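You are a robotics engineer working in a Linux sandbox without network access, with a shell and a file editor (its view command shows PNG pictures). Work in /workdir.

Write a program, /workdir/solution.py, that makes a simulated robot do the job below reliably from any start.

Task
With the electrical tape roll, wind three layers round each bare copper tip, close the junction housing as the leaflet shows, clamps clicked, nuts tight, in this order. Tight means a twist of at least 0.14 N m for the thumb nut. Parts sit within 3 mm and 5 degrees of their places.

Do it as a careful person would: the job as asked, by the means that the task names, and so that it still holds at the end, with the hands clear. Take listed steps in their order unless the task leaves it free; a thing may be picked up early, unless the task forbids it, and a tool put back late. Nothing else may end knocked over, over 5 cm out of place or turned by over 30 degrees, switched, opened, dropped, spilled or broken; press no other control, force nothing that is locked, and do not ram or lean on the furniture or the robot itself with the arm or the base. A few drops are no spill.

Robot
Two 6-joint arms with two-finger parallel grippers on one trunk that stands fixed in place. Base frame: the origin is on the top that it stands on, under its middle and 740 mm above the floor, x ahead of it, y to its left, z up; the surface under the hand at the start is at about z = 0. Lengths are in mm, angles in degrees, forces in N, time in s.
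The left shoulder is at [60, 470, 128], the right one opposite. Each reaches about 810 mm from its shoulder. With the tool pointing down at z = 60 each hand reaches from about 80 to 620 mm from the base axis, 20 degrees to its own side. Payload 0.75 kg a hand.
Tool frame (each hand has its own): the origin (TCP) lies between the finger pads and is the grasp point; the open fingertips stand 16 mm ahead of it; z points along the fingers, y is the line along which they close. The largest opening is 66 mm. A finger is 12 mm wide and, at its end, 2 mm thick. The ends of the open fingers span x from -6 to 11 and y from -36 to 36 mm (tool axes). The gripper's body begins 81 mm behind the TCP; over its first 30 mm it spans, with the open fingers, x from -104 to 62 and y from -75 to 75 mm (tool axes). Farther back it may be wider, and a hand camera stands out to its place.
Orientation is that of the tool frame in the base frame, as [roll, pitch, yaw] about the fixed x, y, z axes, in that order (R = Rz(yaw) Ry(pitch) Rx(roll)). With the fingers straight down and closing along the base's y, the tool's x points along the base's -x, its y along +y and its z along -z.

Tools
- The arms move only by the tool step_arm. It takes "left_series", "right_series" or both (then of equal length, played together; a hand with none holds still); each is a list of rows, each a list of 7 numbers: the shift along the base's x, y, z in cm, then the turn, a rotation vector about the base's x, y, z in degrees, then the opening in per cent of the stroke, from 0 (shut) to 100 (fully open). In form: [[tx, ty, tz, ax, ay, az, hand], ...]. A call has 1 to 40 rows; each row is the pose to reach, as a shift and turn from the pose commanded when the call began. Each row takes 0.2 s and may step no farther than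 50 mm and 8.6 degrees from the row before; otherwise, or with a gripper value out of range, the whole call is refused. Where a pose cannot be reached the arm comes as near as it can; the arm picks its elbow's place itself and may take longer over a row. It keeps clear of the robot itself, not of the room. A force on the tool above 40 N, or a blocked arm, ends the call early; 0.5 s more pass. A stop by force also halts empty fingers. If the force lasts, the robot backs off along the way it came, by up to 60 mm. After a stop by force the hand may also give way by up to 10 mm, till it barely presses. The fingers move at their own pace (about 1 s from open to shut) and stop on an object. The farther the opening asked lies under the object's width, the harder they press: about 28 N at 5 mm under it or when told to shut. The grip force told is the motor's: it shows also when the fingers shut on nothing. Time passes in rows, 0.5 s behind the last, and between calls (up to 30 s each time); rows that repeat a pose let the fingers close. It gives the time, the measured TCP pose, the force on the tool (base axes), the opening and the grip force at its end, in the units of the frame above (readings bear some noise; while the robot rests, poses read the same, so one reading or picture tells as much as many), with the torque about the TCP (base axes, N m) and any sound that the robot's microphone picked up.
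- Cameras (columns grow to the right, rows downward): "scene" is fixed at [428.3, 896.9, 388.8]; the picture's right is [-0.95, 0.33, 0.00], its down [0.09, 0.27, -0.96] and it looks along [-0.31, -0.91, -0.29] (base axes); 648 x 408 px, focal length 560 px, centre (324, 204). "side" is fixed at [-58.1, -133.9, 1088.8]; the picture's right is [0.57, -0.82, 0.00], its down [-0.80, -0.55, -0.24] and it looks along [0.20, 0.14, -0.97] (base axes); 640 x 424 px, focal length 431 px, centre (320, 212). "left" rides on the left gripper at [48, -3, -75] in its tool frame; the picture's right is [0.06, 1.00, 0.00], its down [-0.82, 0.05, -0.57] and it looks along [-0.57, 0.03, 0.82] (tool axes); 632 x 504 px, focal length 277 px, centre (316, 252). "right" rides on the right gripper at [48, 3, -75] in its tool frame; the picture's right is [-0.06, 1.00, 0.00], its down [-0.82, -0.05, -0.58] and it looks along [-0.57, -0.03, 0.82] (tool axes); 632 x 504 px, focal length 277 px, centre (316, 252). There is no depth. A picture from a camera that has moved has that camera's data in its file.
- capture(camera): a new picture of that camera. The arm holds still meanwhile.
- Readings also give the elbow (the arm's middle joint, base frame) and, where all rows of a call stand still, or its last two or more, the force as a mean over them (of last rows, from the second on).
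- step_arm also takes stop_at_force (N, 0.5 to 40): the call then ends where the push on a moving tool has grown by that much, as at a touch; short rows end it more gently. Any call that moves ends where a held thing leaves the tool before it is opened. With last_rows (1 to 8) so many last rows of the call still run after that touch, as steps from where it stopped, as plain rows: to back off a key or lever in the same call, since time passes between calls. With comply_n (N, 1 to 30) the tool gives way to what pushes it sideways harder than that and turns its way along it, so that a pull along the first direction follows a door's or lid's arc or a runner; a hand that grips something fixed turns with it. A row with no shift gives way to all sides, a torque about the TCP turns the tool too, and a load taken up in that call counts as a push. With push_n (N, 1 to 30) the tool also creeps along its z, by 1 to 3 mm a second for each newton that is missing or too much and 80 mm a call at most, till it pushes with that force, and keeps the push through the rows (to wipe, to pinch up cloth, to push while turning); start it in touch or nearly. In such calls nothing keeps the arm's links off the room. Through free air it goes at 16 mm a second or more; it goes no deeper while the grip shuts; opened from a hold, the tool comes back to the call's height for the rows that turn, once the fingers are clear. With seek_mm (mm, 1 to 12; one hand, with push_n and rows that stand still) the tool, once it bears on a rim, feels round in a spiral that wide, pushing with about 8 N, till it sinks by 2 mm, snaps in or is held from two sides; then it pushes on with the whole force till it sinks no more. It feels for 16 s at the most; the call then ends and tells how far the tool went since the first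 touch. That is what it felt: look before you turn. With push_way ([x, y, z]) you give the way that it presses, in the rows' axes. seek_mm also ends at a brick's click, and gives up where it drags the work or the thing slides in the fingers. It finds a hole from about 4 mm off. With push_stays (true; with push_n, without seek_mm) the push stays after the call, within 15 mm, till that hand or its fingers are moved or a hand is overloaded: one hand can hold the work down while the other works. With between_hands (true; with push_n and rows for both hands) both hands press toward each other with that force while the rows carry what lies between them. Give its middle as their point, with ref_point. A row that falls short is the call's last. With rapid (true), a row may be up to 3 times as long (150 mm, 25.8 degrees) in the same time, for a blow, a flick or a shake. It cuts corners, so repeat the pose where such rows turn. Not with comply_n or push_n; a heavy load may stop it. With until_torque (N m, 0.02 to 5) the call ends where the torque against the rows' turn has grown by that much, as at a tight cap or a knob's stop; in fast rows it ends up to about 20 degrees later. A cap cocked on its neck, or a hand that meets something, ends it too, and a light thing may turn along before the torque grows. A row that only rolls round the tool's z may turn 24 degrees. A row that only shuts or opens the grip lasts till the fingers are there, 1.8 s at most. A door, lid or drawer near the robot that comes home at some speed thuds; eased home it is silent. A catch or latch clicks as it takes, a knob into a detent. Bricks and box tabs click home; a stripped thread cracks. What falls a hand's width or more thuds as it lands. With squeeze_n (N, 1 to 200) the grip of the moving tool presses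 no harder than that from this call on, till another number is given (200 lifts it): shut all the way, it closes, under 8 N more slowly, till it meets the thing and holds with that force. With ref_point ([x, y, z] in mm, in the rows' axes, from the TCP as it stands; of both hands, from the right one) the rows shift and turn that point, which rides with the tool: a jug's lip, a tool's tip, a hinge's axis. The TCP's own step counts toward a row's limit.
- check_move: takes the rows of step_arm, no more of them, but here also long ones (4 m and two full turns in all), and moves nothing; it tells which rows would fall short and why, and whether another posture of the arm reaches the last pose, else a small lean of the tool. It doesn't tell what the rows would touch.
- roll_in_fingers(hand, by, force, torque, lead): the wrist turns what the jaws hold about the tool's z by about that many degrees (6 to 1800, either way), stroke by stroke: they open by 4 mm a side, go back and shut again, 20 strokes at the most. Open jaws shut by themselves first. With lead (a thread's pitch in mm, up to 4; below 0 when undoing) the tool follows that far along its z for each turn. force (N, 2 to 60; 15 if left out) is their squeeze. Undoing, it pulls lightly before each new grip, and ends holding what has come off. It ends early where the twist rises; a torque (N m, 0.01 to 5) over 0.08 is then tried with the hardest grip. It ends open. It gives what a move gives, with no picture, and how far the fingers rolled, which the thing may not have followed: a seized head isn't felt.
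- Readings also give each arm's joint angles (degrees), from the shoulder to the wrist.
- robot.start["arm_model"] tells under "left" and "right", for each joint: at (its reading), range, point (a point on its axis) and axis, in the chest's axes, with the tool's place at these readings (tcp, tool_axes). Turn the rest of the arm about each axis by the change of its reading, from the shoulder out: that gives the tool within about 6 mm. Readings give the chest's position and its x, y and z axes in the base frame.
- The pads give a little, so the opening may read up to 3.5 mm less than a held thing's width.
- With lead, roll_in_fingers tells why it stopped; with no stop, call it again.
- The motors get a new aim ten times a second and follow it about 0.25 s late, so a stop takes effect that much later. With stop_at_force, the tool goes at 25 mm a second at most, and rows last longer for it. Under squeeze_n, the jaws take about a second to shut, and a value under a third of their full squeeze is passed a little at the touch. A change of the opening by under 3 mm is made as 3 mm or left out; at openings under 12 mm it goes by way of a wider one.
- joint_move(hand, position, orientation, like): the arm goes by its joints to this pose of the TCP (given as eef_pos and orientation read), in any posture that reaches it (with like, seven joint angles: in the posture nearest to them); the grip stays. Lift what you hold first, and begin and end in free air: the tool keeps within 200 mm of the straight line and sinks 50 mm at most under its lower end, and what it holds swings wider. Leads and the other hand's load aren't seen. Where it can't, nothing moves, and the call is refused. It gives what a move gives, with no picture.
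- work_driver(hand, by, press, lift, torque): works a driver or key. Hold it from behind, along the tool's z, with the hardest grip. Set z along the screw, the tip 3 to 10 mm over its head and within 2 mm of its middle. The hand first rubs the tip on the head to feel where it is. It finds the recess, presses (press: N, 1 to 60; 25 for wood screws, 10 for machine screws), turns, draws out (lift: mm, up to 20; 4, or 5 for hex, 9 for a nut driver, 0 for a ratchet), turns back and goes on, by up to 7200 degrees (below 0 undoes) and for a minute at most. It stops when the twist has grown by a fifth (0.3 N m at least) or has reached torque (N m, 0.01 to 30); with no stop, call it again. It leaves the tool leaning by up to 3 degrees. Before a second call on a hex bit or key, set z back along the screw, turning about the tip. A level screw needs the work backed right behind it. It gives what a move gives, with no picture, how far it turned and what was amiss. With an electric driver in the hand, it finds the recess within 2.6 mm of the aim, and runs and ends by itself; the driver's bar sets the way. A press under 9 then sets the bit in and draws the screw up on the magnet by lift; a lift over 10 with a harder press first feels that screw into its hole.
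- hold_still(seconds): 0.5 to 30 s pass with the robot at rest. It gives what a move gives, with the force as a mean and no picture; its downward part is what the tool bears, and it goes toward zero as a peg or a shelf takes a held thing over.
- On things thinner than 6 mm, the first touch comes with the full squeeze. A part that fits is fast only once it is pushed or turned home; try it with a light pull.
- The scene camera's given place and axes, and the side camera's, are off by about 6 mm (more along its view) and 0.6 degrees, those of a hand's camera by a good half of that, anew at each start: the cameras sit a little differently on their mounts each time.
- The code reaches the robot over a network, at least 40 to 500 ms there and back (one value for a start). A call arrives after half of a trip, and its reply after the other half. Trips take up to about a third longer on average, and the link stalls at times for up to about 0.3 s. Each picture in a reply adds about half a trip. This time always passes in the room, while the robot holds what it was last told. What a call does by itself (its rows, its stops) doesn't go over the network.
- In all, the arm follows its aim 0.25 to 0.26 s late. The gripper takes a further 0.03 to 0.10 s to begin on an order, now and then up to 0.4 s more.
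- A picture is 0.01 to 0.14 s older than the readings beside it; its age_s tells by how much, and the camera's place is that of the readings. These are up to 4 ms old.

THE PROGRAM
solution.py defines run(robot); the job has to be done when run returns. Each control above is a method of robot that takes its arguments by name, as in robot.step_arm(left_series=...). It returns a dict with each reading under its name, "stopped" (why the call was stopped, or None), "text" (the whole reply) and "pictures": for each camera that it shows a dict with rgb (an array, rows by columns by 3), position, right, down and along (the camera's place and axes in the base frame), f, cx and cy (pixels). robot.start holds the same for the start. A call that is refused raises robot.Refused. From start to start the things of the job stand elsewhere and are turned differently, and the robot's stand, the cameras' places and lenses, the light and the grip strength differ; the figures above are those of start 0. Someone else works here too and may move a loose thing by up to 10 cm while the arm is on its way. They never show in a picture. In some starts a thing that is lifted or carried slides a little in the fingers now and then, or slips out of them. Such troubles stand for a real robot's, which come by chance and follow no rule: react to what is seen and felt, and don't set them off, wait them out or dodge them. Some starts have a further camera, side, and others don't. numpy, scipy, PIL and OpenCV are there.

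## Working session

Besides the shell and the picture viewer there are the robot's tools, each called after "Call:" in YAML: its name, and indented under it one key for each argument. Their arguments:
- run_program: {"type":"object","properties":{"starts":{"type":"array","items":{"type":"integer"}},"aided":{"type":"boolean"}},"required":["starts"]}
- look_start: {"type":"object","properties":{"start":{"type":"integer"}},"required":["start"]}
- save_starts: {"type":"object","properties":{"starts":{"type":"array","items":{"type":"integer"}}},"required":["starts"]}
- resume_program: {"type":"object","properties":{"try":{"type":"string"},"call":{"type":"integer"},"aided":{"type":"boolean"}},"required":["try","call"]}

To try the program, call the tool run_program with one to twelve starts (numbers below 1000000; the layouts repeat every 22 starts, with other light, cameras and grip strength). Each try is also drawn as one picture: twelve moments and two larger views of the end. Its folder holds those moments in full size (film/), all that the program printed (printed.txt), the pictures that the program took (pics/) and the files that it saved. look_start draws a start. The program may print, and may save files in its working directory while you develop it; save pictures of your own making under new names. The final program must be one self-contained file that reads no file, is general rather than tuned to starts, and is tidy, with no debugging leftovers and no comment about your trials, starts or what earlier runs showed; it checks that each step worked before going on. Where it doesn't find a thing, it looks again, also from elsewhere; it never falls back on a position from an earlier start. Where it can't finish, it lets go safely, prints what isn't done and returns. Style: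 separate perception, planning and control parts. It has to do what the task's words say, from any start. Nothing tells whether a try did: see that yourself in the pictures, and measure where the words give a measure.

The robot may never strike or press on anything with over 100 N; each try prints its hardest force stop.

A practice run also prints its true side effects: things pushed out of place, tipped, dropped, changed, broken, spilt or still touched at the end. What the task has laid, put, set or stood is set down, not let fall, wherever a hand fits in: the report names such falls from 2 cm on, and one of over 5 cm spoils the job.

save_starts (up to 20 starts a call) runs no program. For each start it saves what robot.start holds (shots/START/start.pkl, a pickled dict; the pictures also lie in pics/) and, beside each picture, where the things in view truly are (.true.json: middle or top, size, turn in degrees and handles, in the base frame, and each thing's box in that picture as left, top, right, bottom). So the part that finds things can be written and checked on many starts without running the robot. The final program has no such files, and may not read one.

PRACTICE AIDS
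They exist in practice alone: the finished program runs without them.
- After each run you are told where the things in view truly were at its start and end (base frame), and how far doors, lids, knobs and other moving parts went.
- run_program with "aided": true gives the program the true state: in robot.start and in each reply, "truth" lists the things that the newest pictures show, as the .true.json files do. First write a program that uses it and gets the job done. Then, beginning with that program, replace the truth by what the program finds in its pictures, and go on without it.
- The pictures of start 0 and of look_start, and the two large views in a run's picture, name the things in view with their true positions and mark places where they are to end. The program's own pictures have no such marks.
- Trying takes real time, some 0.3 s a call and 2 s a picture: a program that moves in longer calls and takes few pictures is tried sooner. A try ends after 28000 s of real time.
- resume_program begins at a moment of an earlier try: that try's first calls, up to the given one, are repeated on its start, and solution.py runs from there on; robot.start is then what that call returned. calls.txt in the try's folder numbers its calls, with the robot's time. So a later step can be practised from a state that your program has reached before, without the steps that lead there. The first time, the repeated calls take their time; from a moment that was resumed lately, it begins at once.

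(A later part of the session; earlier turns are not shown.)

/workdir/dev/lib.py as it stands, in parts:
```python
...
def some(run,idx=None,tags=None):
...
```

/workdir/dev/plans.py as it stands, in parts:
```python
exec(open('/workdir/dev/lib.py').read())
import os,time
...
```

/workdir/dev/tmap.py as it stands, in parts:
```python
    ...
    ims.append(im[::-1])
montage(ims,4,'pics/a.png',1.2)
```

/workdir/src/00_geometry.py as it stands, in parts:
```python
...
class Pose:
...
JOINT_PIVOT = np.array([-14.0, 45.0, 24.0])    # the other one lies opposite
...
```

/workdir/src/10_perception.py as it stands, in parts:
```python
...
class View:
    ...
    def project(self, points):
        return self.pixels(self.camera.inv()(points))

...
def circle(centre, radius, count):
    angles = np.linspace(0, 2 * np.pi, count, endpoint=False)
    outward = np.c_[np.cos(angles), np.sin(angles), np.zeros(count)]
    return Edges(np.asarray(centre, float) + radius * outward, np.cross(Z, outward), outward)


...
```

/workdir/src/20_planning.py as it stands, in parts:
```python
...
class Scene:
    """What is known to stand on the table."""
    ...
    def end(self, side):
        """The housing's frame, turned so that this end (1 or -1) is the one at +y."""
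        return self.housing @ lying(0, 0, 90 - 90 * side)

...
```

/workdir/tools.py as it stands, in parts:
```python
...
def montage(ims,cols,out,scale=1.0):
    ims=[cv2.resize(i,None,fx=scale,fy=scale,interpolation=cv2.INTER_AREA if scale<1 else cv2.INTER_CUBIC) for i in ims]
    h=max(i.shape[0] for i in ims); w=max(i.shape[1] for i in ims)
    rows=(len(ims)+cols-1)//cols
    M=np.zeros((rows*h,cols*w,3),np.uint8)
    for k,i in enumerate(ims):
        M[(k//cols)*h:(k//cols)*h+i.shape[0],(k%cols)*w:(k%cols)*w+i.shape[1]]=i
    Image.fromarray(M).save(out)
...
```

```bash
cd /workdir; sort -k4 -n -r /tmp/mon.txt | head -n 2; grep -h STEP runs/014_start39/trace.txt; for s in 30 39; do echo == $s; grep "^NUT\|heard" runs/014_start$s/trace.txt | cut -c1-170; done
```

```text
01:18:16 Mem: 3984 1715 2025 13 468 2268 : 0.22, 0.23, 0.18
01:17:16 Mem: 3984 1710 2032 13 465 2274 : 0.18, 0.23, 0.17
STEP finding the housing and the parts 0.0 01:15:23 102 MB
STEP taping the left tip 89.6 01:16:38 284 MB
STEP taping the right tip 290.1 01:20:55 284 MB
STEP putting the roll back 411.7 01:23:37 284 MB
STEP bending the left joint 431.4 01:23:58 284 MB
STEP bending the right joint 461.8 01:24:19 284 MB
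STEP the left clamp 494.1 01:24:42 284 MB
STEP the right clamp 650.9 01:27:40 284 MB
STEP the cover 852.4 01:31:26 284 MB
STEP the left nut 906.5 01:32:15 284 MB
STEP the right nut 1176.4 01:37:43 284 MB
== 30
  >> 738.8 r heard: snap
  >> 914.9 r heard: snap | stopped in row 5 (right hand): the force on the tool passed its limit at 46 N (the readings are from after the stop); the commanded pose is now
NUT stroke depth 2.9 turned 300 gap 20.7 twist 0.01 ([180.0, -36.0, 65.0], 0, -143.0) ([180.0, -36.0, 64.0], 0, -90.0) False
NUT stroke depth 3.8 turned 300 gap 20.2 twist 0.10 ([180.0, -36.0, 64.0], 0, -90.0) ([180.0, -36.0, 63.0], 0, -7.0) False
NUT stroke depth 4.5 turned 300 gap 20.0 twist 0.11 ([180.0, -36.0, 63.0], 0, -7.0) ([180.0, -36.0, 63.0], 0, 39.0) False
NUT stroke depth 5.4 turned 300 gap 20.0 twist 0.10 ([180.0, -36.0, 63.0], 0, 39.0) ([180.0, -36.0, 62.0], 0, 84.0) False
NUT stroke depth 6.4 turned 300 gap 20.0 twist 0.02 ([180.0, -36.0, 62.0], 0, 84.0) ([180.0, -36.0, 61.0], 0, 128.0) False
NUT stroke depth 7.3 turned 273 gap 20.0 twist 0.02 ([180.0, -36.0, 61.0], 0, 128.0) ([180.0, -36.0, 60.0], 0, -159.0) True
NUT step 2.4 lead 0.66 twist 0.24 gap 19.7 grip 31.6 [176.4 -38.1  69.7] ([180.0, -36.0, 60.0], 0, -159.0)
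NUT step 5.3 lead 0.69 twist 0.35 gap 19.7 grip 32.3 [176.2 -38.   69.7] ([180.0, -36.0, 60.0], 0, -161.0)
NUT step 8.1 lead 0.92 twist 0.42 gap 19.7 grip 32.0 [176.1 -37.9  69.7] ([180.0, -36.0, 60.0], 0, -163.0)
NUT step 11.1 lead 0.98 twist 0.46 gap 19.7 grip 31.8 [176.  -37.9  69.7] ([180.0, -36.0, 60.0], 0, -165.0)
NUT step 13.7 lead 1.35 twist 0.53 gap 19.7 grip 32.2 [176.  -37.8  69.7] ([180.0, -36.0, 60.0], 0, -167.0)
NUT step 17.0 lead 1.05 twist 0.44 gap 20.2 grip 31.8 [175.8 -37.8  69.8] ([180.0, -36.0, 60.0], 0, -168.0)
NUT step 20.1 lead 0.93 twist 0.47 gap 20.4 grip 31.5 [175.6 -37.6  69.8] ([180.0, -36.0, 60.0], 0, -168.0)
NUT step 23.0 lead 0.99 twist 0.35 gap 20.6 grip 32.0 [175.4 -37.4  69.8] ([180.0, -36.0, 60.0], 0, -168.0)
NUT step 26.0 lead 1.04 twist 0.40 gap 20.9 grip 31.6 [175.1 -37.1  69.9] ([180.0, -36.0, 60.0], 0, -168.0)
NUT step 29.3 lead 0.79 twist 0.34 gap 20.9 grip 32.0 [174.8 -36.9  69.8] ([180.0, -36.0, 60.0], 0, -169.0)
NUT step 32.3 lead 0.72 twist 0.32 gap 21.0 grip 31.6 [174.6 -36.8  69.8] ([180.0, -36.0, 60.0], 0, -169.0)
NUT step 35.1 lead 0.97 twist 0.27 gap 21.0 grip 32.0 [174.7 -36.8  69.8] ([180.0, -36.0, 60.0], 0, -169.0)
NUT test 0.15 turned 12.3 gap 19.7 True ([180.0, -36.0, 60.0], 0, -169.0)
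NUT test 0.2 turned 13.9 gap 19.7 True ([180.0, -36.0, 60.0], 0, -169.0)
NUT test 0.25 turned 13.0 gap 19.7 True ([180.0, -36.0, 60.0], 0, -169.0)
NUT stroke depth 1.2 turned 300 gap 20.6 twist 0.04 ([180.0, -164.0, 65.0], 0, -12.0) ([180.0, -164.0, 64.0], 0, 46.0) False
NUT stroke depth 3.1 turned 299 gap 19.5 twist 0.12 ([180.0, -164.0, 64.0], 0, 46.0) ([180.0, -164.0, 63.0], 0, 123.0) False
NUT stroke depth 3.4 turned 299 gap 19.5 twist 0.15 ([180.0, -164.0, 63.0], 0, 123.0) ([180.0, -164.0, 63.0], 0, 169.0) False
NUT stroke depth 4.9 turned 299 gap 19.5 twist 0.13 ([180.0, -164.0, 63.0], 0, 168.0) ([180.0, -164.0, 62.0], 0, -147.0) False
NUT stroke depth 4.8 turned 300 gap 20.6 twist 0.05 ([180.0, -164.0, 62.0], 0, -147.0) ([180.0, -164.0, 61.0], 0, -92.0) False
NUT stroke depth 5.8 turned 300 gap 19.5 twist 0.08 ([180.0, -164.0, 61.0], 0, -92.0) ([180.0, -164.0, 60.0], 0, -14.0) False
NUT stroke depth 6.9 turned 29 gap 20.9 twist -0.01 ([180.0, -164.0, 60.0], 0, -14.0) ([180.0, -164.0, 60.0], 0, -43.0) True
NUT step 2.4 lead 0.78 twist 0.16 gap 20.7 grip 31.7 [ 175.  -166.4   70.4] ([180.0, -164.0, 60.0], 0, -43.0)
NUT step 5.7 lead 0.46 twist 0.14 gap 20.4 grip 32.0 [ 174.9 -166.2   70.4] ([180.0, -164.0, 60.0], 0, -43.0)
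NUT step 8.5 lead 0.70 twist 0.09 gap 20.2 grip 31.8 [ 174.6 -166.2   70.3] ([180.0, -164.0, 60.0], 0, -43.0)
NUT step 11.7 lead 0.54 twist 0.02 gap 19.7 grip 31.8 [ 174.4 -166.1   70.3] ([180.0, -164.0, 60.0], 0, -43.0)
NUT step 14.7 lead 0.47 twist 0.18 gap 19.7 grip 32.2 [ 174.1 -166.    70.3] ([180.0, -164.0, 60.0], 0, -43.0)
NUT step 17.1 lead 1.13 twist 0.32 gap 19.7 grip 31.8 [ 174.1 -165.8   70.3] ([180.0, -164.0, 60.0], 0, -43.0)
NUT step 20.2 lead 1.04 twist 0.42 gap 19.7 grip 32.5 [ 174.1 -165.4   70.2] ([180.0, -164.0, 60.0], 0, -46.0)
NUT step 22.8 lead 1.36 twist 0.46 gap 19.7 grip 32.0 [ 174.  -165.3   70.1] ([180.0, -164.0, 60.0], 0, -47.0)
NUT step 25.6 lead 1.56 twist 0.47 gap 19.7 grip 32.0 [ 174.  -165.1   70.1] ([180.0, -164.0, 60.0], 0, -49.0)
NUT step 28.7 lead 1.55 twist 0.46 gap 20.2 grip 31.9 [ 174.2 -164.9   70.1] ([180.0, -164.0, 60.0], 0, -50.0)
NUT step 32.0 lead 1.16 twist 0.41 gap 20.4 grip 31.8 [ 173.9 -164.6   70.2] ([180.0, -164.0, 60.0], 0, -50.0)
NUT step 35.2 lead 0.96 twist 0.43 gap 20.6 grip 31.8 [ 173.7 -164.4   70.2] ([180.0, -164.0, 60.0], 0, -50.0)
NUT test 0.15 turned 25.0 gap 19.7 True ([180.0, -164.0, 60.0], 0, -51.0)
NUT test 0.2 turned 25.5 gap 19.7 True ([180.0, -164.0, 60.0], 0, -51.0)
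NUT test 0.25 turned 25.4 gap 19.7 True ([180.0, -164.0, 60.0], 0, -51.0)
== 39
  >> 644.8 l heard: snap
  >> 846.3 r heard: snap
NUT stroke depth 1.4 turned 300 gap 19.9 twist 0.06 ([180.0, 64.0, 65.0], 0, -92.0) ([180.0, 64.0, 64.0], 0, -44.0) False
NUT stroke depth 3.3 turned 299 gap 19.9 twist 0.09 ([180.0, 64.0, 64.0], 0, -44.0) ([180.0, 64.0, 64.0], 0, 45.0) False
NUT stroke depth 4.0 turned 299 gap 19.9 twist 0.04 ([180.0, 64.0, 64.0], 0, 45.0) ([180.0, 64.0, 63.0], 0, 89.0) False
NUT stroke depth 4.6 turned 299 gap 19.9 twist 0.08 ([180.0, 64.0, 63.0], 0, 89.0) ([180.0, 64.0, 62.0], 0, 135.0) False
NUT stroke depth 5.6 turned 300 gap 19.9 twist 0.07 ([180.0, 64.0, 62.0], 0, 135.0) ([180.0, 64.0, 61.0], 0, 179.0) False
NUT stroke depth 6.8 turned 300 gap 19.9 twist 0.04 ([180.0, 64.0, 61.0], 0, 179.0) ([180.0, 64.0, 60.0], 0, -137.0) False
NUT stroke depth 7.4 turned 76 gap 21.0 twist 0.17 ([180.0, 64.0, 60.0], 0, -137.0) ([180.0, 64.0, 60.0], 0, -175.0) True
NUT step 2.4 lead 0.69 twist 0.23 gap 21.0 grip 33.4 [178.3  60.5  69.1] ([180.0, 64.0, 60.0], 0, -177.0)
NUT step 5.7 lead 0.43 twist 0.20 gap 21.0 grip 33.0 [178.1  60.7  69.1] ([180.0, 64.0, 60.0], 0, -177.0)
NUT step 8.6 lead 0.54 twist 0.13 gap 21.0 grip 33.2 [177.9  60.7  69.1] ([180.0, 64.0, 60.0], 0, -177.0)
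NUT step 11.6 lead 0.44 twist 0.17 gap 20.7 grip 33.2 [177.8  60.9  69.1] ([180.0, 64.0, 60.0], 0, -177.0)
NUT step 14.7 lead 0.42 twist 0.07 gap 20.7 grip 33.1 [177.8  61.1  69.1] ([180.0, 64.0, 60.0], 0, -177.0)
NUT step 17.8 lead 0.29 twist -0.01 gap 20.2 grip 33.0 [178.1  61.5  69.1] ([180.0, 64.0, 60.0], 0, -177.0)
NUT step 20.9 lead 0.22 twist -0.05 gap 19.9 grip 32.5 [177.8  61.5  69.2] ([180.0, 64.0, 60.0], 0, -177.0)
NUT step 23.6 lead 0.52 twist 0.04 gap 19.6 grip 33.1 [178.   61.8  69.1] ([180.0, 64.0, 60.0], 0, -177.0)
NUT step 26.3 lead 0.76 twist 0.27 gap 19.6 grip 33.2 [177.9  61.8  69.1] ([180.0, 64.0, 60.0], 0, -177.0)
NUT step 29.2 lead 0.85 twist 0.31 gap 19.6 grip 33.3 [177.9  62.   69.1] ([180.0, 64.0, 60.0], 0, -180.0)
NUT step 32.1 lead 1.02 twist 0.32 gap 19.6 grip 33.1 [177.9  62.2  69.2] ([180.0, 64.0, 60.0], 0, 178.0)
NUT step 34.7 lead 1.34 twist 0.36 gap 19.6 grip 32.5 [177.9  62.3  69.2] ([180.0, 64.0, 60.0], 0, 175.0)
NUT test 0.15 turned 1.0 gap 20.7 True ([180.0, 64.0, 60.0], 0, 175.0)
NUT test 0.2 turned 29.9 gap 19.6 False ([180.0, 64.0, 60.0], 0, 175.0)
NUT test 0.25 turned 29.3 gap 19.9 False ([180.0, 64.0, 60.0], 0, 175.0)
NUT stroke depth -0.5 turned 299 gap 19.6 twist 0.08 ([180.0, -64.0, 65.0], 0, 67.0) ([180.0, -64.0, 64.0], 0, 113.0) False
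NUT stroke depth 2.2 turned 299 gap 19.6 twist 0.09 ([180.0, -64.0, 64.0], 0, 113.0) ([180.0, -64.0, 63.0], 0, 158.0) False
NUT stroke depth 3.2 turned 299 gap 19.6 twist 0.08 ([180.0, -64.0, 63.0], 0, 158.0) ([180.0, -64.0, 62.0], 0, -157.0) False
NUT stroke depth 4.1 turned 299 gap 19.6 twist 0.11 ([180.0, -64.0, 62.0], 0, -156.0) ([180.0, -64.0, 62.0], 0, -112.0) False
NUT stroke depth 4.5 turned 300 gap 20.7 twist 0.09 ([180.0, -64.0, 62.0], 0, -112.0) ([180.0, -64.0, 61.0], 0, -54.0) False
NUT stroke depth 5.6 turned 263 gap 19.6 twist -0.03 ([180.0, -64.0, 61.0], 0, -53.0) ([180.0, -64.0, 60.0], 0, 57.0) True
NUT step 2.4 lead 0.73 twist 0.30 gap 20.2 grip 32.8 [179.2 -61.1  70. ] ([180.0, -64.0, 60.0], 0, 55.0)
NUT step 5.5 lead 0.68 twist 0.36 gap 20.2 grip 32.9 [179.4 -61.2  69.9] ([180.0, -64.0, 60.0], 0, 52.0)
NUT step 8.5 lead 0.66 twist 0.36 gap 20.2 grip 33.0 [179.6 -61.4  69.9] ([180.0, -64.0, 60.0], 0, 50.0)
NUT step 11.4 lead 0.75 twist 0.37 gap 20.4 grip 33.4 [179.7 -61.7  69.8] ([180.0, -64.0, 60.0], 0, 50.0)
NUT step 14.2 lead 0.97 twist 0.36 gap 20.7 grip 33.2 [180.  -61.7  69.7] ([180.0, -64.0, 60.0], 0, 49.0)
NUT step 17.4 lead 0.75 twist 0.34 gap 20.7 grip 33.0 [180.1 -62.   69.7] ([180.0, -64.0, 60.0], 0, 49.0)
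NUT step 20.4 lead 0.76 twist 0.25 gap 21.0 grip 32.7 [180.6 -61.8  69.7] ([180.0, -64.0, 60.0], 0, 49.0)
NUT step 23.7 lead 0.44 twist 0.23 gap 21.0 grip 33.3 [181.3 -61.4  69.8] ([180.0, -64.0, 60.0], 0, 49.0)
NUT step 26.2 lead 0.94 twist 0.23 gap 21.0 grip 32.8 [181.8 -61.2  69.8] ([180.0, -64.0, 60.0], 0, 49.0)
NUT step 29.4 lead 0.77 twist 0.14 gap 21.0 grip 33.0 [181.8 -61.6  69.7] ([180.0, -64.0, 60.0], 0, 49.0)
NUT step 32.8 lead 0.36 twist 0.12 gap 20.7 grip 32.5 [182.5 -61.5  69.7] ([180.0, -64.0, 60.0], 0, 49.0)
NUT step 35.9 lead 0.30 twist 0.09 gap 20.7 grip 33.1 [182.4 -61.9  69.6] ([180.0, -64.0, 60.0], 0, 49.0)
NUT test 0.15 turned 3.7 gap 19.6 True ([180.0, -64.0, 60.0], 0, 49.0)
NUT test 0.2 turned 4.2 gap 19.6 True ([180.0, -64.0, 60.0], 0, 49.0)
NUT test 0.25 turned 4.2 gap 19.6 True ([180.0, -64.0, 60.0], 0, 49.0)
```

```bash
cd /workdir && for s in 26 33 30 39; do echo == $s; grep "STEP tap\|STEP put\|TROUBLE tap\|bare_copper\|stick_on<tape [0-9]" runs/014_start$s/trace.txt | cut -c1-130; done
```

```text
== 26
STEP taping the left tip 73.8 01:16:40 284 MB
  . 115.4 r stick_on<tape 10 [142.7  -4.4 108.3] F [-3.4 -8.2 -1. ] g 47.6 
    bare_copper [-0.1 -0.2 -0.2]
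    bare_copper [-0.1 -0.1 -0. ]
    bare_copper [0.1 0.1 0.2]
    bare_copper [-0.3 -0.1 -0.2]
    bare_copper [-0.1 -0.3 -0.2]
    bare_copper [-0.3 -0.2 -0.2]
  . 258.7 r stick_on<tape 9 [142.3  -5.1 105.1] F [-2.6 -6.4 -0.5] g 47.6 
    bare_copper [-0. -0.  0.]
    bare_copper [-0.   0.1 -0.1]
    bare_copper [-0.2 -0.1 -0.2]
    bare_copper [-0.1 -0.2 -0.1]
    bare_copper [-0.2 -0.  -0.2]
    bare_copper [-0.3 -0.2 -0.1]
TROUBLE taping the left tip Trouble('the tape does not cover the copper') 393.9
STEP taping the left tip 451.4 01:24:48 338 MB
  . 488.1 r stick_on<tape 10 [142.6  -4.2 106.7] F [-4.  -4.4  0.4] g 47.9 
    bare_copper [-0.1 -0.2 -0.2]
    bare_copper [-0.  -0.1 -0.2]
    bare_copper [-0.1 -0.1 -0.2]
STEP taping the right tip 578.5 01:27:28 338 MB
  . 588.9 r stick_on<tape 10 [168.7 -95.3 104. ] F [-3.4 -6.  -0.9] g 47.9 
    bare_copper [0.3 0.4 0.3]
    bare_copper [0.2 0.3 0.4]
STEP putting the roll back 665.8 01:29:21 338 MB
== 33
STEP taping the left tip 72.7 01:16:29 283 MB
  . 112.3 r stick_on<tape 9 [140.3  44.4 111.6] F [-1.5 -7.6 -1.8] g 47.8 
    bare_copper [-0.3 -0.3 -0.1]
    bare_copper [-0.2 -0.4 -0.4]
    bare_copper [-0.4 -0.2 -0.2]
    bare_copper [-0.2 -0.2 -0.2]
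    bare_copper [-0.3 -0.1 -0.1]
    bare_copper [-0.1 -0.1 -0.2]
  . 252.8 r stick_on<tape 10 [138.2  42.6 108. ] F [-2.7 -8.4 -0.9] g 47.8 
    bare_copper [-0.2 -0.2 -0.3]
    bare_copper [-0.2 -0.2 -0. ]
    bare_copper [-0.3 -0.5 -0.3]
    bare_copper [-0.3 -0.2 -0.3]
    bare_copper [-0.2 -0.2 -0.4]
    bare_copper [-0.3 -0.3 -0.3]
TROUBLE taping the left tip Trouble('the tape does not cover the copper') 384.4
STEP taping the left tip 434.6 01:24:21 338 MB
  . 487.9 l stick_on<tape 9 [137.2  48.6 110.8] F [-3.8  5.4 -0.9] g 47.8 
    bare_copper [-0.5 -0.6 -0.5]
    bare_copper [-0.5 -0.5 -0.4]
STEP taping the right tip 558.0 01:26:52 338 MB
  . 567.1 l stick_on<tape 10 [165.1 -39.  110.2] F [-2.9  7.7 -1.6] g 47.5 
    bare_copper [0.1 0.1 0.1]
    bare_copper [0.2 0.2 0.3]
    bare_copper [0.1 0.2 0.2]
    bare_copper [0.2 0.3 0.2]
    bare_copper [0.2 0.3 0.2]
    bare_copper [0.2 0.3 0.3]
  . 707.2 l stick_on<tape 10 [164.8 -38.9 111.4] F [-5.7 10.7 -1.8] g 47.5 
    bare_copper [ 0.  -0.  -0.1]
    bare_copper [ 0.  0. -0.]
    bare_copper [-0.1 -0.  -0.1]
    bare_copper [0.1 0.2 0.1]
    bare_copper [0.1 0.2 0. ]
    bare_copper [0.  0.2 0. ]
TROUBLE taping the right tip Trouble('the tape does not cover the copper') 839.4
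STEP taping the right tip 891.7 01:33:37 380 MB
  . 928.5 l stick_on<tape 10 [167.4 -41.9 108.8] F [-3.2  7.3  0.3] g 47.5 
    bare_copper [0. 0. 0.]
    bare_copper [0.1 0.1 0.1]
    bare_copper [-0.   0.   0.1]
    bare_copper [-0.   0.1  0.2]
    bare_copper [-0.  -0.1 -0.1]
    bare_copper [0.2 0.1 0.1]
  . 1080.1 l stick_on<tape 9 [165.2 -38.  108. ] F [-2.9  8.  -1. ] g 47.5 
    bare_copper [0.1 0.2 0.2]
    bare_copper [-0.   0.1  0.1]
    bare_copper [0.1 0.1 0.1]
    bare_copper [0.  0.1 0.2]
    bare_copper [0.1 0.1 0. ]
    bare_copper [0.1 0.1 0. ]
TROUBLE taping the right tip Trouble('the tape does not cover the copper') 1213.9
STEP taping the right tip 1264.5 01:41:13 418 MB
  . 1300.1 l stick_on<tape 10 [167.5 -40.8 108.7] F [-2.8  8.1 -0.9] g 47.8 
    bare_copper [0. 0. 0.]
    bare_copper [ 0.   0.  -0.1]
    bare_copper [ 0.   0.1 -0. ]
    bare_copper [-0.   0.   0.1]
    bare_copper [ 0.   0.1 -0.1]
STEP putting the roll back 1415.7 01:44:20 418 MB
== 30
STEP taping the left tip 80.5 01:16:34 283 MB
  . 115.0 r stick_on<tape 10 [140.1 -56.8 104.8] F [-2.4 -7.1 -1.1] g 47.7 
    bare_copper [-0.2 -0.2 -0.2]
    bare_copper [-0.2 -0.2 -0.1]
    bare_copper [-0.2 -0.2 -0.3]
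    bare_copper [-0.  -0.  -0.1]
    bare_copper [-0.2 -0.1 -0.2]
    bare_copper [-0.  -0.1 -0.3]
  . 277.3 r stick_on<tape 9 [142.1 -55.4 105. ] F [-3.2 -7.1 -0.7] g 47.7 
    bare_copper [-0.2 -0.2 -0.2]
    bare_copper [-0.  -0.  -0.1]
    bare_copper [-0.1 -0.1 -0.1]
    bare_copper [-0.1  0.  -0.1]
STEP taping the right tip 398.7 01:23:43 283 MB
  . 408.4 r stick_on<tape 9 [ 169.3 -145.3  105.6] F [-4.1 -5.8 -0.7] g 47.7 
    bare_copper [0.2 0.2 0.2]
    bare_copper [0.2 0.2 0.3]
STEP putting the roll back 489.3 01:25:35 283 MB
== 39
STEP taping the left tip 89.6 01:16:38 284 MB
  . 134.0 r stick_on<tape 10 [138.5  40.  105.2] F [-1.7 -7.3 -1.1] g 47.9 
    bare_copper [-0.1 -0.1 -0.1]
    bare_copper [-0.4 -0.2 -0.3]
    bare_copper [-0.2 -0.3 -0.3]
    bare_copper [-0.1 -0.   0. ]
    bare_copper [-0.3 -0.2 -0.2]
STEP taping the right tip 290.1 01:20:55 284 MB
  . 300.8 r stick_on<tape 10 [165.4 -49.6 106.8] F [-2.6 -4.9 -1.4] g 47.9 
    bare_copper [0.  0.  0.2]
    bare_copper [0.1 0.3 0.4]
    bare_copper [-0.2 -0.1  0.1]
STEP putting the roll back 411.7 01:23:37 284 MB
```

```bash
cd /workdir && cat > /tmp/a.py <<'E'
exec(open('/workdir/dev/lib.py').read())
import re
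ims=[]
for s in(26,33,30,39):
    L=open(f'runs/014_start{s}/trace.txt').read().split('\n');idx={};last=None;side=1
    for l in L:
        if l.startswith('STEP taping the right'): side=-1
        if l.startswith('#'): last=int(l.split()[0][1:])
        if 'bare_copper' in l: idx[last]=(side,l.split('bare_copper')[1])
    for v in some(f'014_start{s}',list(idx)[:14]):
        sc=Scene(Pose(*v.d['H']));E=sc.end(idx[v.i][0]);P=E(JOINT_PIVOT+Z*np.array([[50],[65.5],[78]]));u=v.project(P)
        x,y=u[1].astype(int);im=cv2.resize(v.rgb[max(y-30,0):y+36,max(x-33,0):x+33],None,fx=3,fy=3,interpolation=cv2.INTER_CUBIC)
        for p in u: cv2.circle(im,tuple(((p-(max(x-33,0),max(y-30,0))+.5)*3).astype(int).tolist()),2,(0,255,255),-1)
        cv2.putText(im,'%d #%d %s'%(s,v.i,idx[v.i][1]),(3,12),0,.4,(255,255,0),1);ims.append(im)
montage(ims,8,'pics/a.png')
E
python /tmp/a.py
```

```text
(no output)
```

View /workdir/pics/a.png

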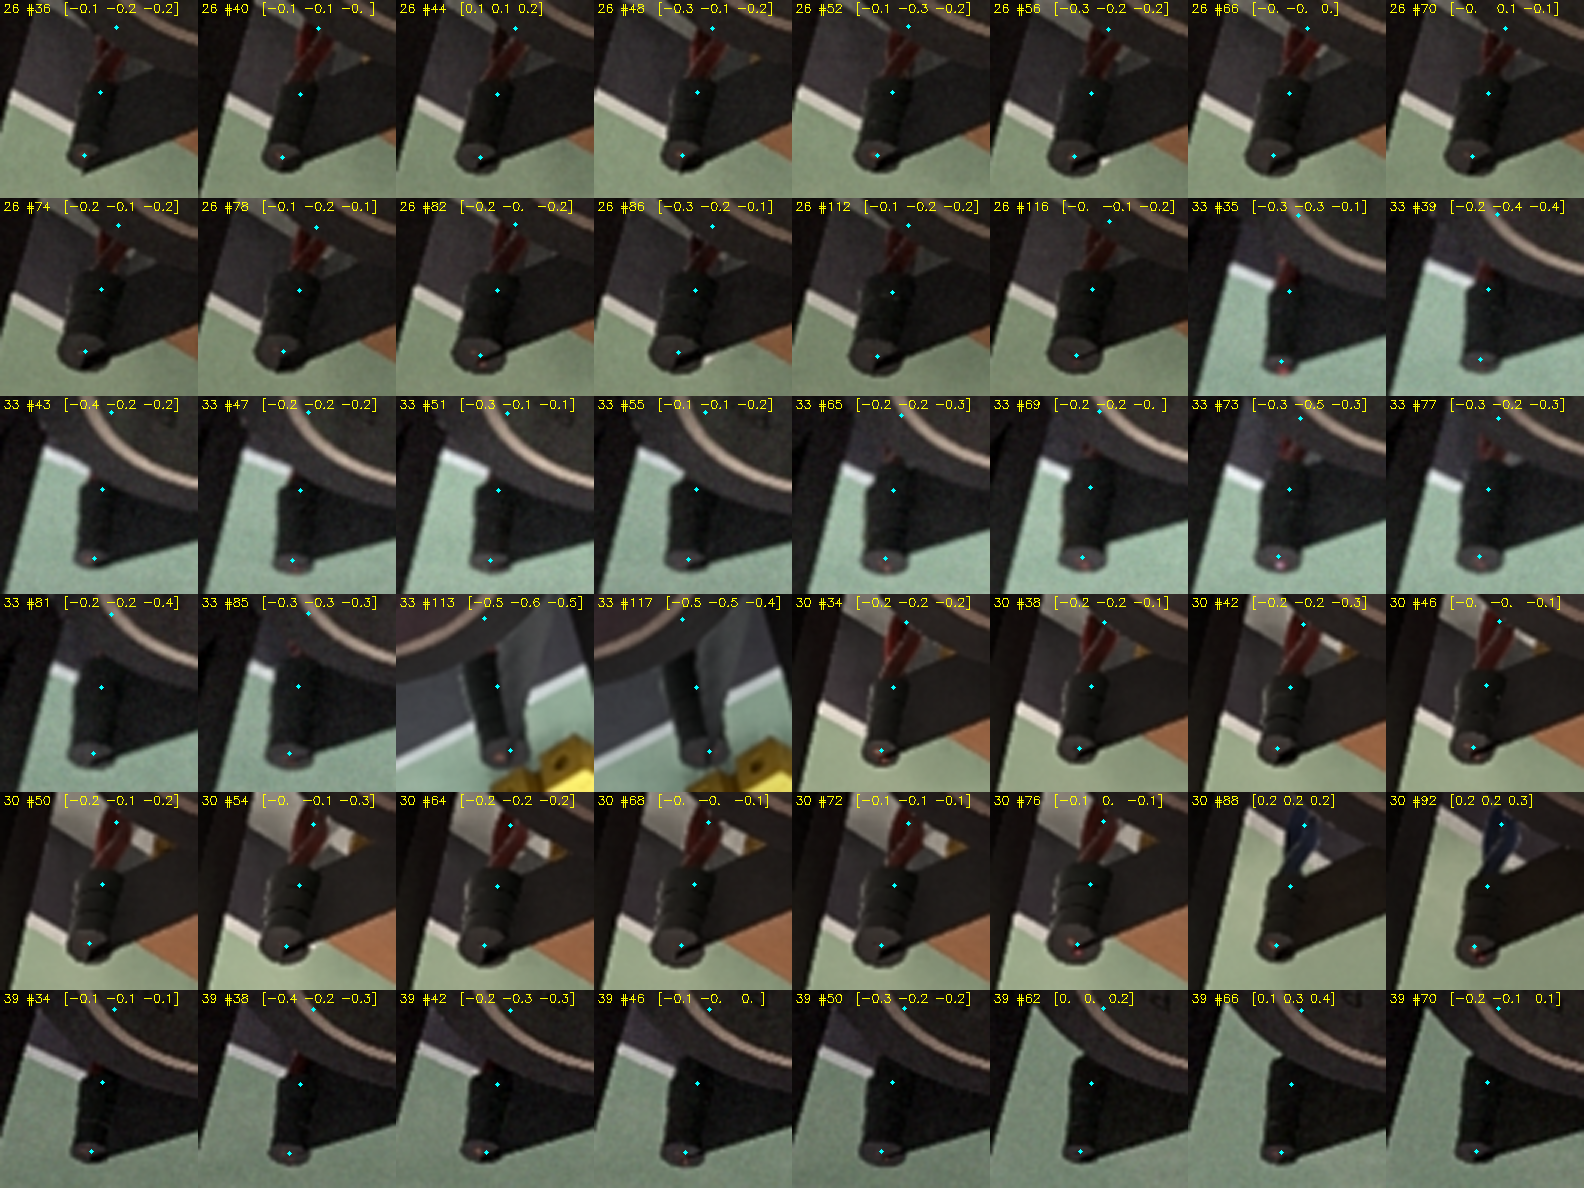

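```bash
cd /workdir && cat > /tmp/a.py <<'E'
import re,sys
for s in sys.argv[1:]:
    L=open(f'/workdir/runs/{s}/trace.txt').read().split('\n');row=[];n=0;print('==',s)
    for l in L:
        if 'stick_on<tape' in l and l.startswith('  .') and re.search(r'tape (9|10|8|11) ',l):
            if row: print(' '.join(row))
            row=[];n+=1;k=0;print('-- press',l.split('tape')[1][:60])
        m=re.search(r'pull (\S+) radial (\S+) z (\S+)',l)
        if m and n<=3:
            k+=1;row.append('%5.1f'%float(m.group(3)))
            if k%12==2: print(' '.join(row));row=[]
        if n>3: break
E
python /tmp/a.py 014_start26 014_start33 014_start39; awk '/stick_on<tape 10/{c++} c==1' runs/014_start26/trace.txt | sed -n 1,48p | cut -c1-120
```

```text
== 014_start26
-- press  10 [142.7  -4.4 108.3] F [-3.4 -8.2 -1. ] g 47.6 
 -2.0   0.8
  1.1   0.1  -1.4   2.2  -4.4   0.7   3.9   0.9   1.0  -0.0   2.3   0.8
 -0.1   1.1   0.1   0.1  -3.2  -1.6   0.6   0.4   0.7  -1.1   0.8   0.0
 -0.1  -0.9  -0.1   0.3  -2.1   0.5   0.0   0.9   1.5   1.0  -1.6  -0.8
 -0.1   1.6   0.5   1.0  -3.6  -0.6   0.5   2.9   0.4  -1.3  -0.5  -1.2
  0.4   0.2   2.0   1.0  -1.9   1.2   1.8  -1.0  -0.2  -0.1  -0.1  -0.4
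  0.5  -0.2  -0.2  -3.3   0.3   0.1   1.2   0.1  -0.1  -1.0   1.0  -0.5
  0.1  -0.8   2.6   2.7  -2.6  -0.5  -1.1  -0.7   0.4   1.5  -0.7  -1.4
-- press  9 [142.3  -5.1 105.1] F [-2.6 -6.4 -0.5] g 47.6 
 -3.9   1.4
  2.1  -1.5  -0.5   0.1  -4.9   0.0   4.5   2.4   1.3   1.6   0.6  -1.1
 -2.1   0.4   1.5   0.4  -2.4  -0.8  -0.2   1.4  -0.4  -0.5   0.9  -0.7
 -1.3  -0.3   0.8   0.2  -1.8   0.6   0.6   0.8  -1.1   0.0   1.5   0.3
 -0.3  -0.4   1.4   1.7  -2.0  -0.1   0.5   0.2   1.4  -0.9  -1.4  -0.4
  0.4  -0.7   1.8   1.0  -4.3   0.4   1.2   1.5   0.0  -0.3  -0.3   0.3
  1.2   1.3   0.7   1.0  -2.6  -0.6  -0.4   0.6  -0.8   0.0  -0.3  -1.6
 -0.3   1.6  -0.7   1.1  -1.3   0.3   0.7   1.2   0.1   0.7   2.0  -0.7
-- press  10 [142.6  -4.2 106.7] F [-4.  -4.4  0.4] g 47.9 
 -2.7   0.3
  4.0  -1.7  -1.2  -1.2  -2.6   2.4   4.1   2.0   1.2  -0.3   2.4  -0.7
 -0.3   1.3   0.1   0.8  -3.0  -0.7   1.0   0.2   2.1   1.0   1.2   0.0
 -0.6  -0.4  -1.0   0.4  -2.4  -0.8   1.3   0.1   1.1  -2.4   1.3  -1.4
 -0.9   1.2   0.5   1.5  -1.8  -1.0   1.1   0.4  -0.2  -0.9   0.4  -0.8
 -0.3  -1.4   1.3   1.9  -1.7  -1.2
-- press  10 [168.7 -95.3 104. ] F [-3.4 -6.  -0.9] g 47.9 
== 014_start33
-- press  9 [140.3  44.4 111.6] F [-1.5 -7.6 -1.8] g 47.8 
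  0.5   1.8
  3.4  -0.3  -1.1  -1.2  -3.1   2.9   3.6   2.3   1.3   1.1   1.6  -1.8
 -1.7   1.7   1.7   2.1  -4.7   0.2   1.2   0.6   0.4   0.7   0.3  -1.4
 -2.8   0.5   0.9   1.5  -3.0   0.1   1.3   1.1  -0.5  -1.5   1.0  -1.4
 -1.1   0.9   2.1  -3.8   0.2   0.8   0.9   0.7  -1.0   1.1  -0.5  -0.6
  0.5   1.7   1.7   0.7  -4.3  -0.1   1.0   0.6  -0.4  -0.2   0.9  -1.6
  0.2   0.4   1.2  -0.6  -0.9  -0.1   0.4   0.8   0.9   0.4  -0.3  -0.9
 -1.0   1.0   1.1  -1.8  -0.8   0.7   1.0  -0.1  -0.4   0.3  -0.0  -0.7
-- press  10 [138.2  42.6 108. ] F [-2.7 -8.4 -0.9] g 47.8 
 -2.7   0.2
  3.0  -1.5  -1.9  -3.9  -2.1   2.7   2.0   3.4   0.7   0.5   1.9  -0.6
 -0.6  -0.3   1.4   1.4  -3.4  -0.2   0.9   1.4  -0.5   1.3  -0.5   0.3
 -0.2   0.5   1.3   0.4  -3.6  -0.0   0.6   0.8   0.4  -0.2  -0.9  -1.4
  0.2  -0.5   1.8   1.6  -3.0   0.4   1.2   0.9   0.3   1.2  -1.4  -1.3
 -0.4   0.3   2.0   1.5  -4.7   0.7   0.7   0.6  -0.5  -0.1  -0.1  -0.8
 -0.5   1.0   1.9   1.3  -3.9   0.1   0.7   1.5  -0.6  -0.4   0.9   0.3
 -1.2   0.1   1.8  -0.8  -2.5   0.7   0.5   0.6   0.4  -0.9  -0.1  -0.3
-- press  9 [137.2  48.6 110.8] F [-3.8  5.4 -0.9] g 47.8 
 -0.6   0.6
  1.3   0.6  -1.4  -0.4   0.4   1.1   0.8  -0.2  -0.9  -0.1   1.5  -1.0
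  0.9   0.8  -1.2   0.1  -0.8   1.6   0.5  -0.6  -2.5   0.1  -0.3   1.0
  1.2   0.3  -1.5  -0.3  -0.6  -0.0   1.2   0.3  -0.7  -0.4   0.6   1.1
  0.5  -0.3  -0.6   0.2  -0.3   1.4
-- press  10 [165.1 -39.  110.2] F [-2.9  7.7 -1.6] g 47.5 
== 014_start39
-- press  10 [138.5  40.  105.2] F [-1.7 -7.3 -1.1] g 47.9 
 -3.5   2.6
  0.9  -2.0  -0.6  -5.5  -0.8   0.6   0.9   0.7   0.2   0.3  -0.2   0.2
 -0.4  -0.1   0.8  -0.4  -1.2   0.5   1.0   1.9  -1.2  -1.0   0.4   0.3
 -0.8   0.2   1.4   1.2  -2.6  -0.8   1.1   0.3   0.9   1.0  -0.8  -1.3
  0.6  -0.7   3.3  -3.9  -1.7   0.8   1.1  -0.1   0.3   1.6   0.5   0.2
 -0.6   0.2   2.0  -0.2  -1.9  -0.2   0.3   0.8  -1.0  -0.1  -1.3  -0.4
  0.6   0.4   2.1  -4.2  -0.2   1.1   1.2   0.1   0.1  -0.7   0.2  -0.3
 -0.4   1.2   2.9  -1.6  -0.4  -0.2
-- press  10 [165.4 -49.6 106.8] F [-2.6 -4.9 -1.4] g 47.9 
 -0.5   1.3
 -0.1   0.0  -0.9  -0.4  -3.0   0.6   1.3   0.8   2.0   0.9  -0.3  -1.7
 -1.9  -0.7   1.2   2.4  -1.3  -0.9  -1.0  -0.2   0.3   0.7  -0.4  -0.2
 -0.7   1.2   1.1   1.0  -3.4   0.2   1.7   1.6   0.1  -0.6  -0.5   0.0
  0.3  -0.9   0.6   0.9  -1.7  -0.3   1.2   0.2   0.5  -0.4  -0.5  -0.2
  . 115.4 r stick_on<tape 10 [142.7  -4.4 108.3] F [-3.4 -8.2 -1. ] g 47.6 
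  . 116.6 r swing<wind 3 [125.3  -6.1 103.8] F [ 2.9  9.  -0.3] g 47.6 
   pull -171 radial -3.3 z -2.0 of [ 6.9  3.5 -2. ]
  . 117.8 r swing<wind 3 [123.8 -10.3 106.6] F [ 3.8  8.6 -0.3] g 47.6 
   pull -171 radial -1.2 z 0.8 of [ 8.1  2.  -1.1]
  . 119.2 r swing<wind 4 [127.2  14.6 107. ] F [ 0.7 -8.8 -1.1] g 47.6 
   pull -201 radial -2.4 z 1.1 of [ 9.2 -0.2 -0.2]
  . 120.6 r swing<wind 4 [139.7  35.9 105.9] F [ -0.1 -10.8  -1.7] g 47.6 
   pull -231 radial 0.4 z 0.1 of [ 8.1 -1.6  0.5]
  . 122.1 r swing<wind 4 [161.5  46.4 104.5] F [ -1.8 -11.4  -1.3] g 47.6 
   pull -261 radial 1.5 z -1.4 of [ 5.5 -1.8 -0.2]
#29 r look_at_held<wind [161.5  46.4 104.5] t 122.1
   fit tape roll off [ 0.7  0.4  0.9  1.3 -1.2  0. ] 0.74 118
   housing [ 0.55 -0.51  1.15  0.23  0.42  0.24] 0.80 126
  . 123.7 r swing<wind 4 [184.1  41.4 108.6] F [-2.3 -6.4 -3.1] g 47.6 
   pull -291 radial -1.3 z 2.2 of [ 0.6 -3.1  2.5]
  . 125.1 r swing<wind 4 [204.8  30.9 102. ] F [0.8 9.4 0.8] g 47.6 
   pull -321 radial 1.6 z -4.4 of [-3.2  0.8 -2.3]
  . 126.5 r swing<wind 4 [215.4   6.2 107.2] F [-0.3  9.4  0.1] g 47.6 
   pull -351 radial 0.4 z 0.7 of [-5.7  2.6 -1.4]
#30 r look_at_held<wind [215.4   6.2 107.2] t 126.5
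   fit tape roll off [ 0.6  0.4  0.7  0.6 -0.6 -0. ] 0.78 124
   housing [-0.06  0.04 -0.22 -0.06 -0.17 -0.07] 0.98 174
  . 128.2 r swing<wind 4 [210.5 -20.  110.6] F [ 0.   8.9 -0.3] g 47.6 
   pull -381 radial -1.4 z 3.9 of [-8.9  3.5  1.2]
  . 129.6 r swing<wind 4 [199.9 -40.5 107.7] F [ 3.   9.3 -1. ] g 47.6 
   pull -411 radial 2.8 z 0.9 of [-5.5  3.6  0.2]
  . 131.0 r swing<wind 4 [177.4 -50.  107.8] F [ 1.8  8.8 -0.2] g 47.6 
   pull -441 radial 1.9 z 1.0 of [-1.9  3.4  0.7]
#31 r look_at_held<wind [177.4 -50.  107.8] t 131.0
   fit tape roll off [ 0.5  0.3  0.9  0.2  0.  -0.1] 0.78 124
   housing [-0.2  -0.13 -0.26 -0.15 -0.23  0.07] 0.95 287
  . 132.7 r swing<wind 4 [152.5 -46.3 106.5] F [1.3 3.9 0.1] g 47.6 
   pull -471 radial 0.3 z -0.0 of [2.4 3.1 0.2]
  . 134.1 r swing<wind 4 [130.  -34.  108.9] F [ 1.9 -5.  -1.3] g 47.6 
   pull -501 radial 3.2 z 2.3 of [ 4.  -0.4  2.5]
  . 135.5 r swing<wind 4 [122.5  -8.4 107.4] F [ 1.9 -5.9 -1.1] g 47.6 
   pull -531 radial -0.4 z 0.8 of [ 8.2 -0.   2.2]
#32 r look_at_held<wind [122.5  -8.4 107.4] t 135.5
   fit tape roll off [ 0.2  0.   1.3 -0.3  0.5 -0. ] 0.83 133
   fit tape roll off [-0.1 -0.2  2.1 -0.8  0.9  0. ] 0.71 113
   housing [ 0.11  0.09  0.12  0.01  0.01 -0.02] 0.81 235
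  . 137.2 r swing<wind 4 [126.3  16.  105.4] F [ 1.8 -8.2 -1.1] g 47.6 
   pull -561 radial -0.9 z -0.1 of [10.2 -1.3  1.7]
  . 138.6 r swing<wind 4 [138.7  36.9 106.7] F [ -0.3 -11.   -2.2] g 47.6 
   pull -591 radial 1.8 z 1.1 of [ 7.7 -0.6  2.8]
  . 140.0 r swing<wind 4 [161.7  46.2 105.6] F [ -1.9 -11.6  -1.2] g 47.6 
   pull -621 radial 1.2 z 0.1 of [ 5.  -0.4  2.1]
```

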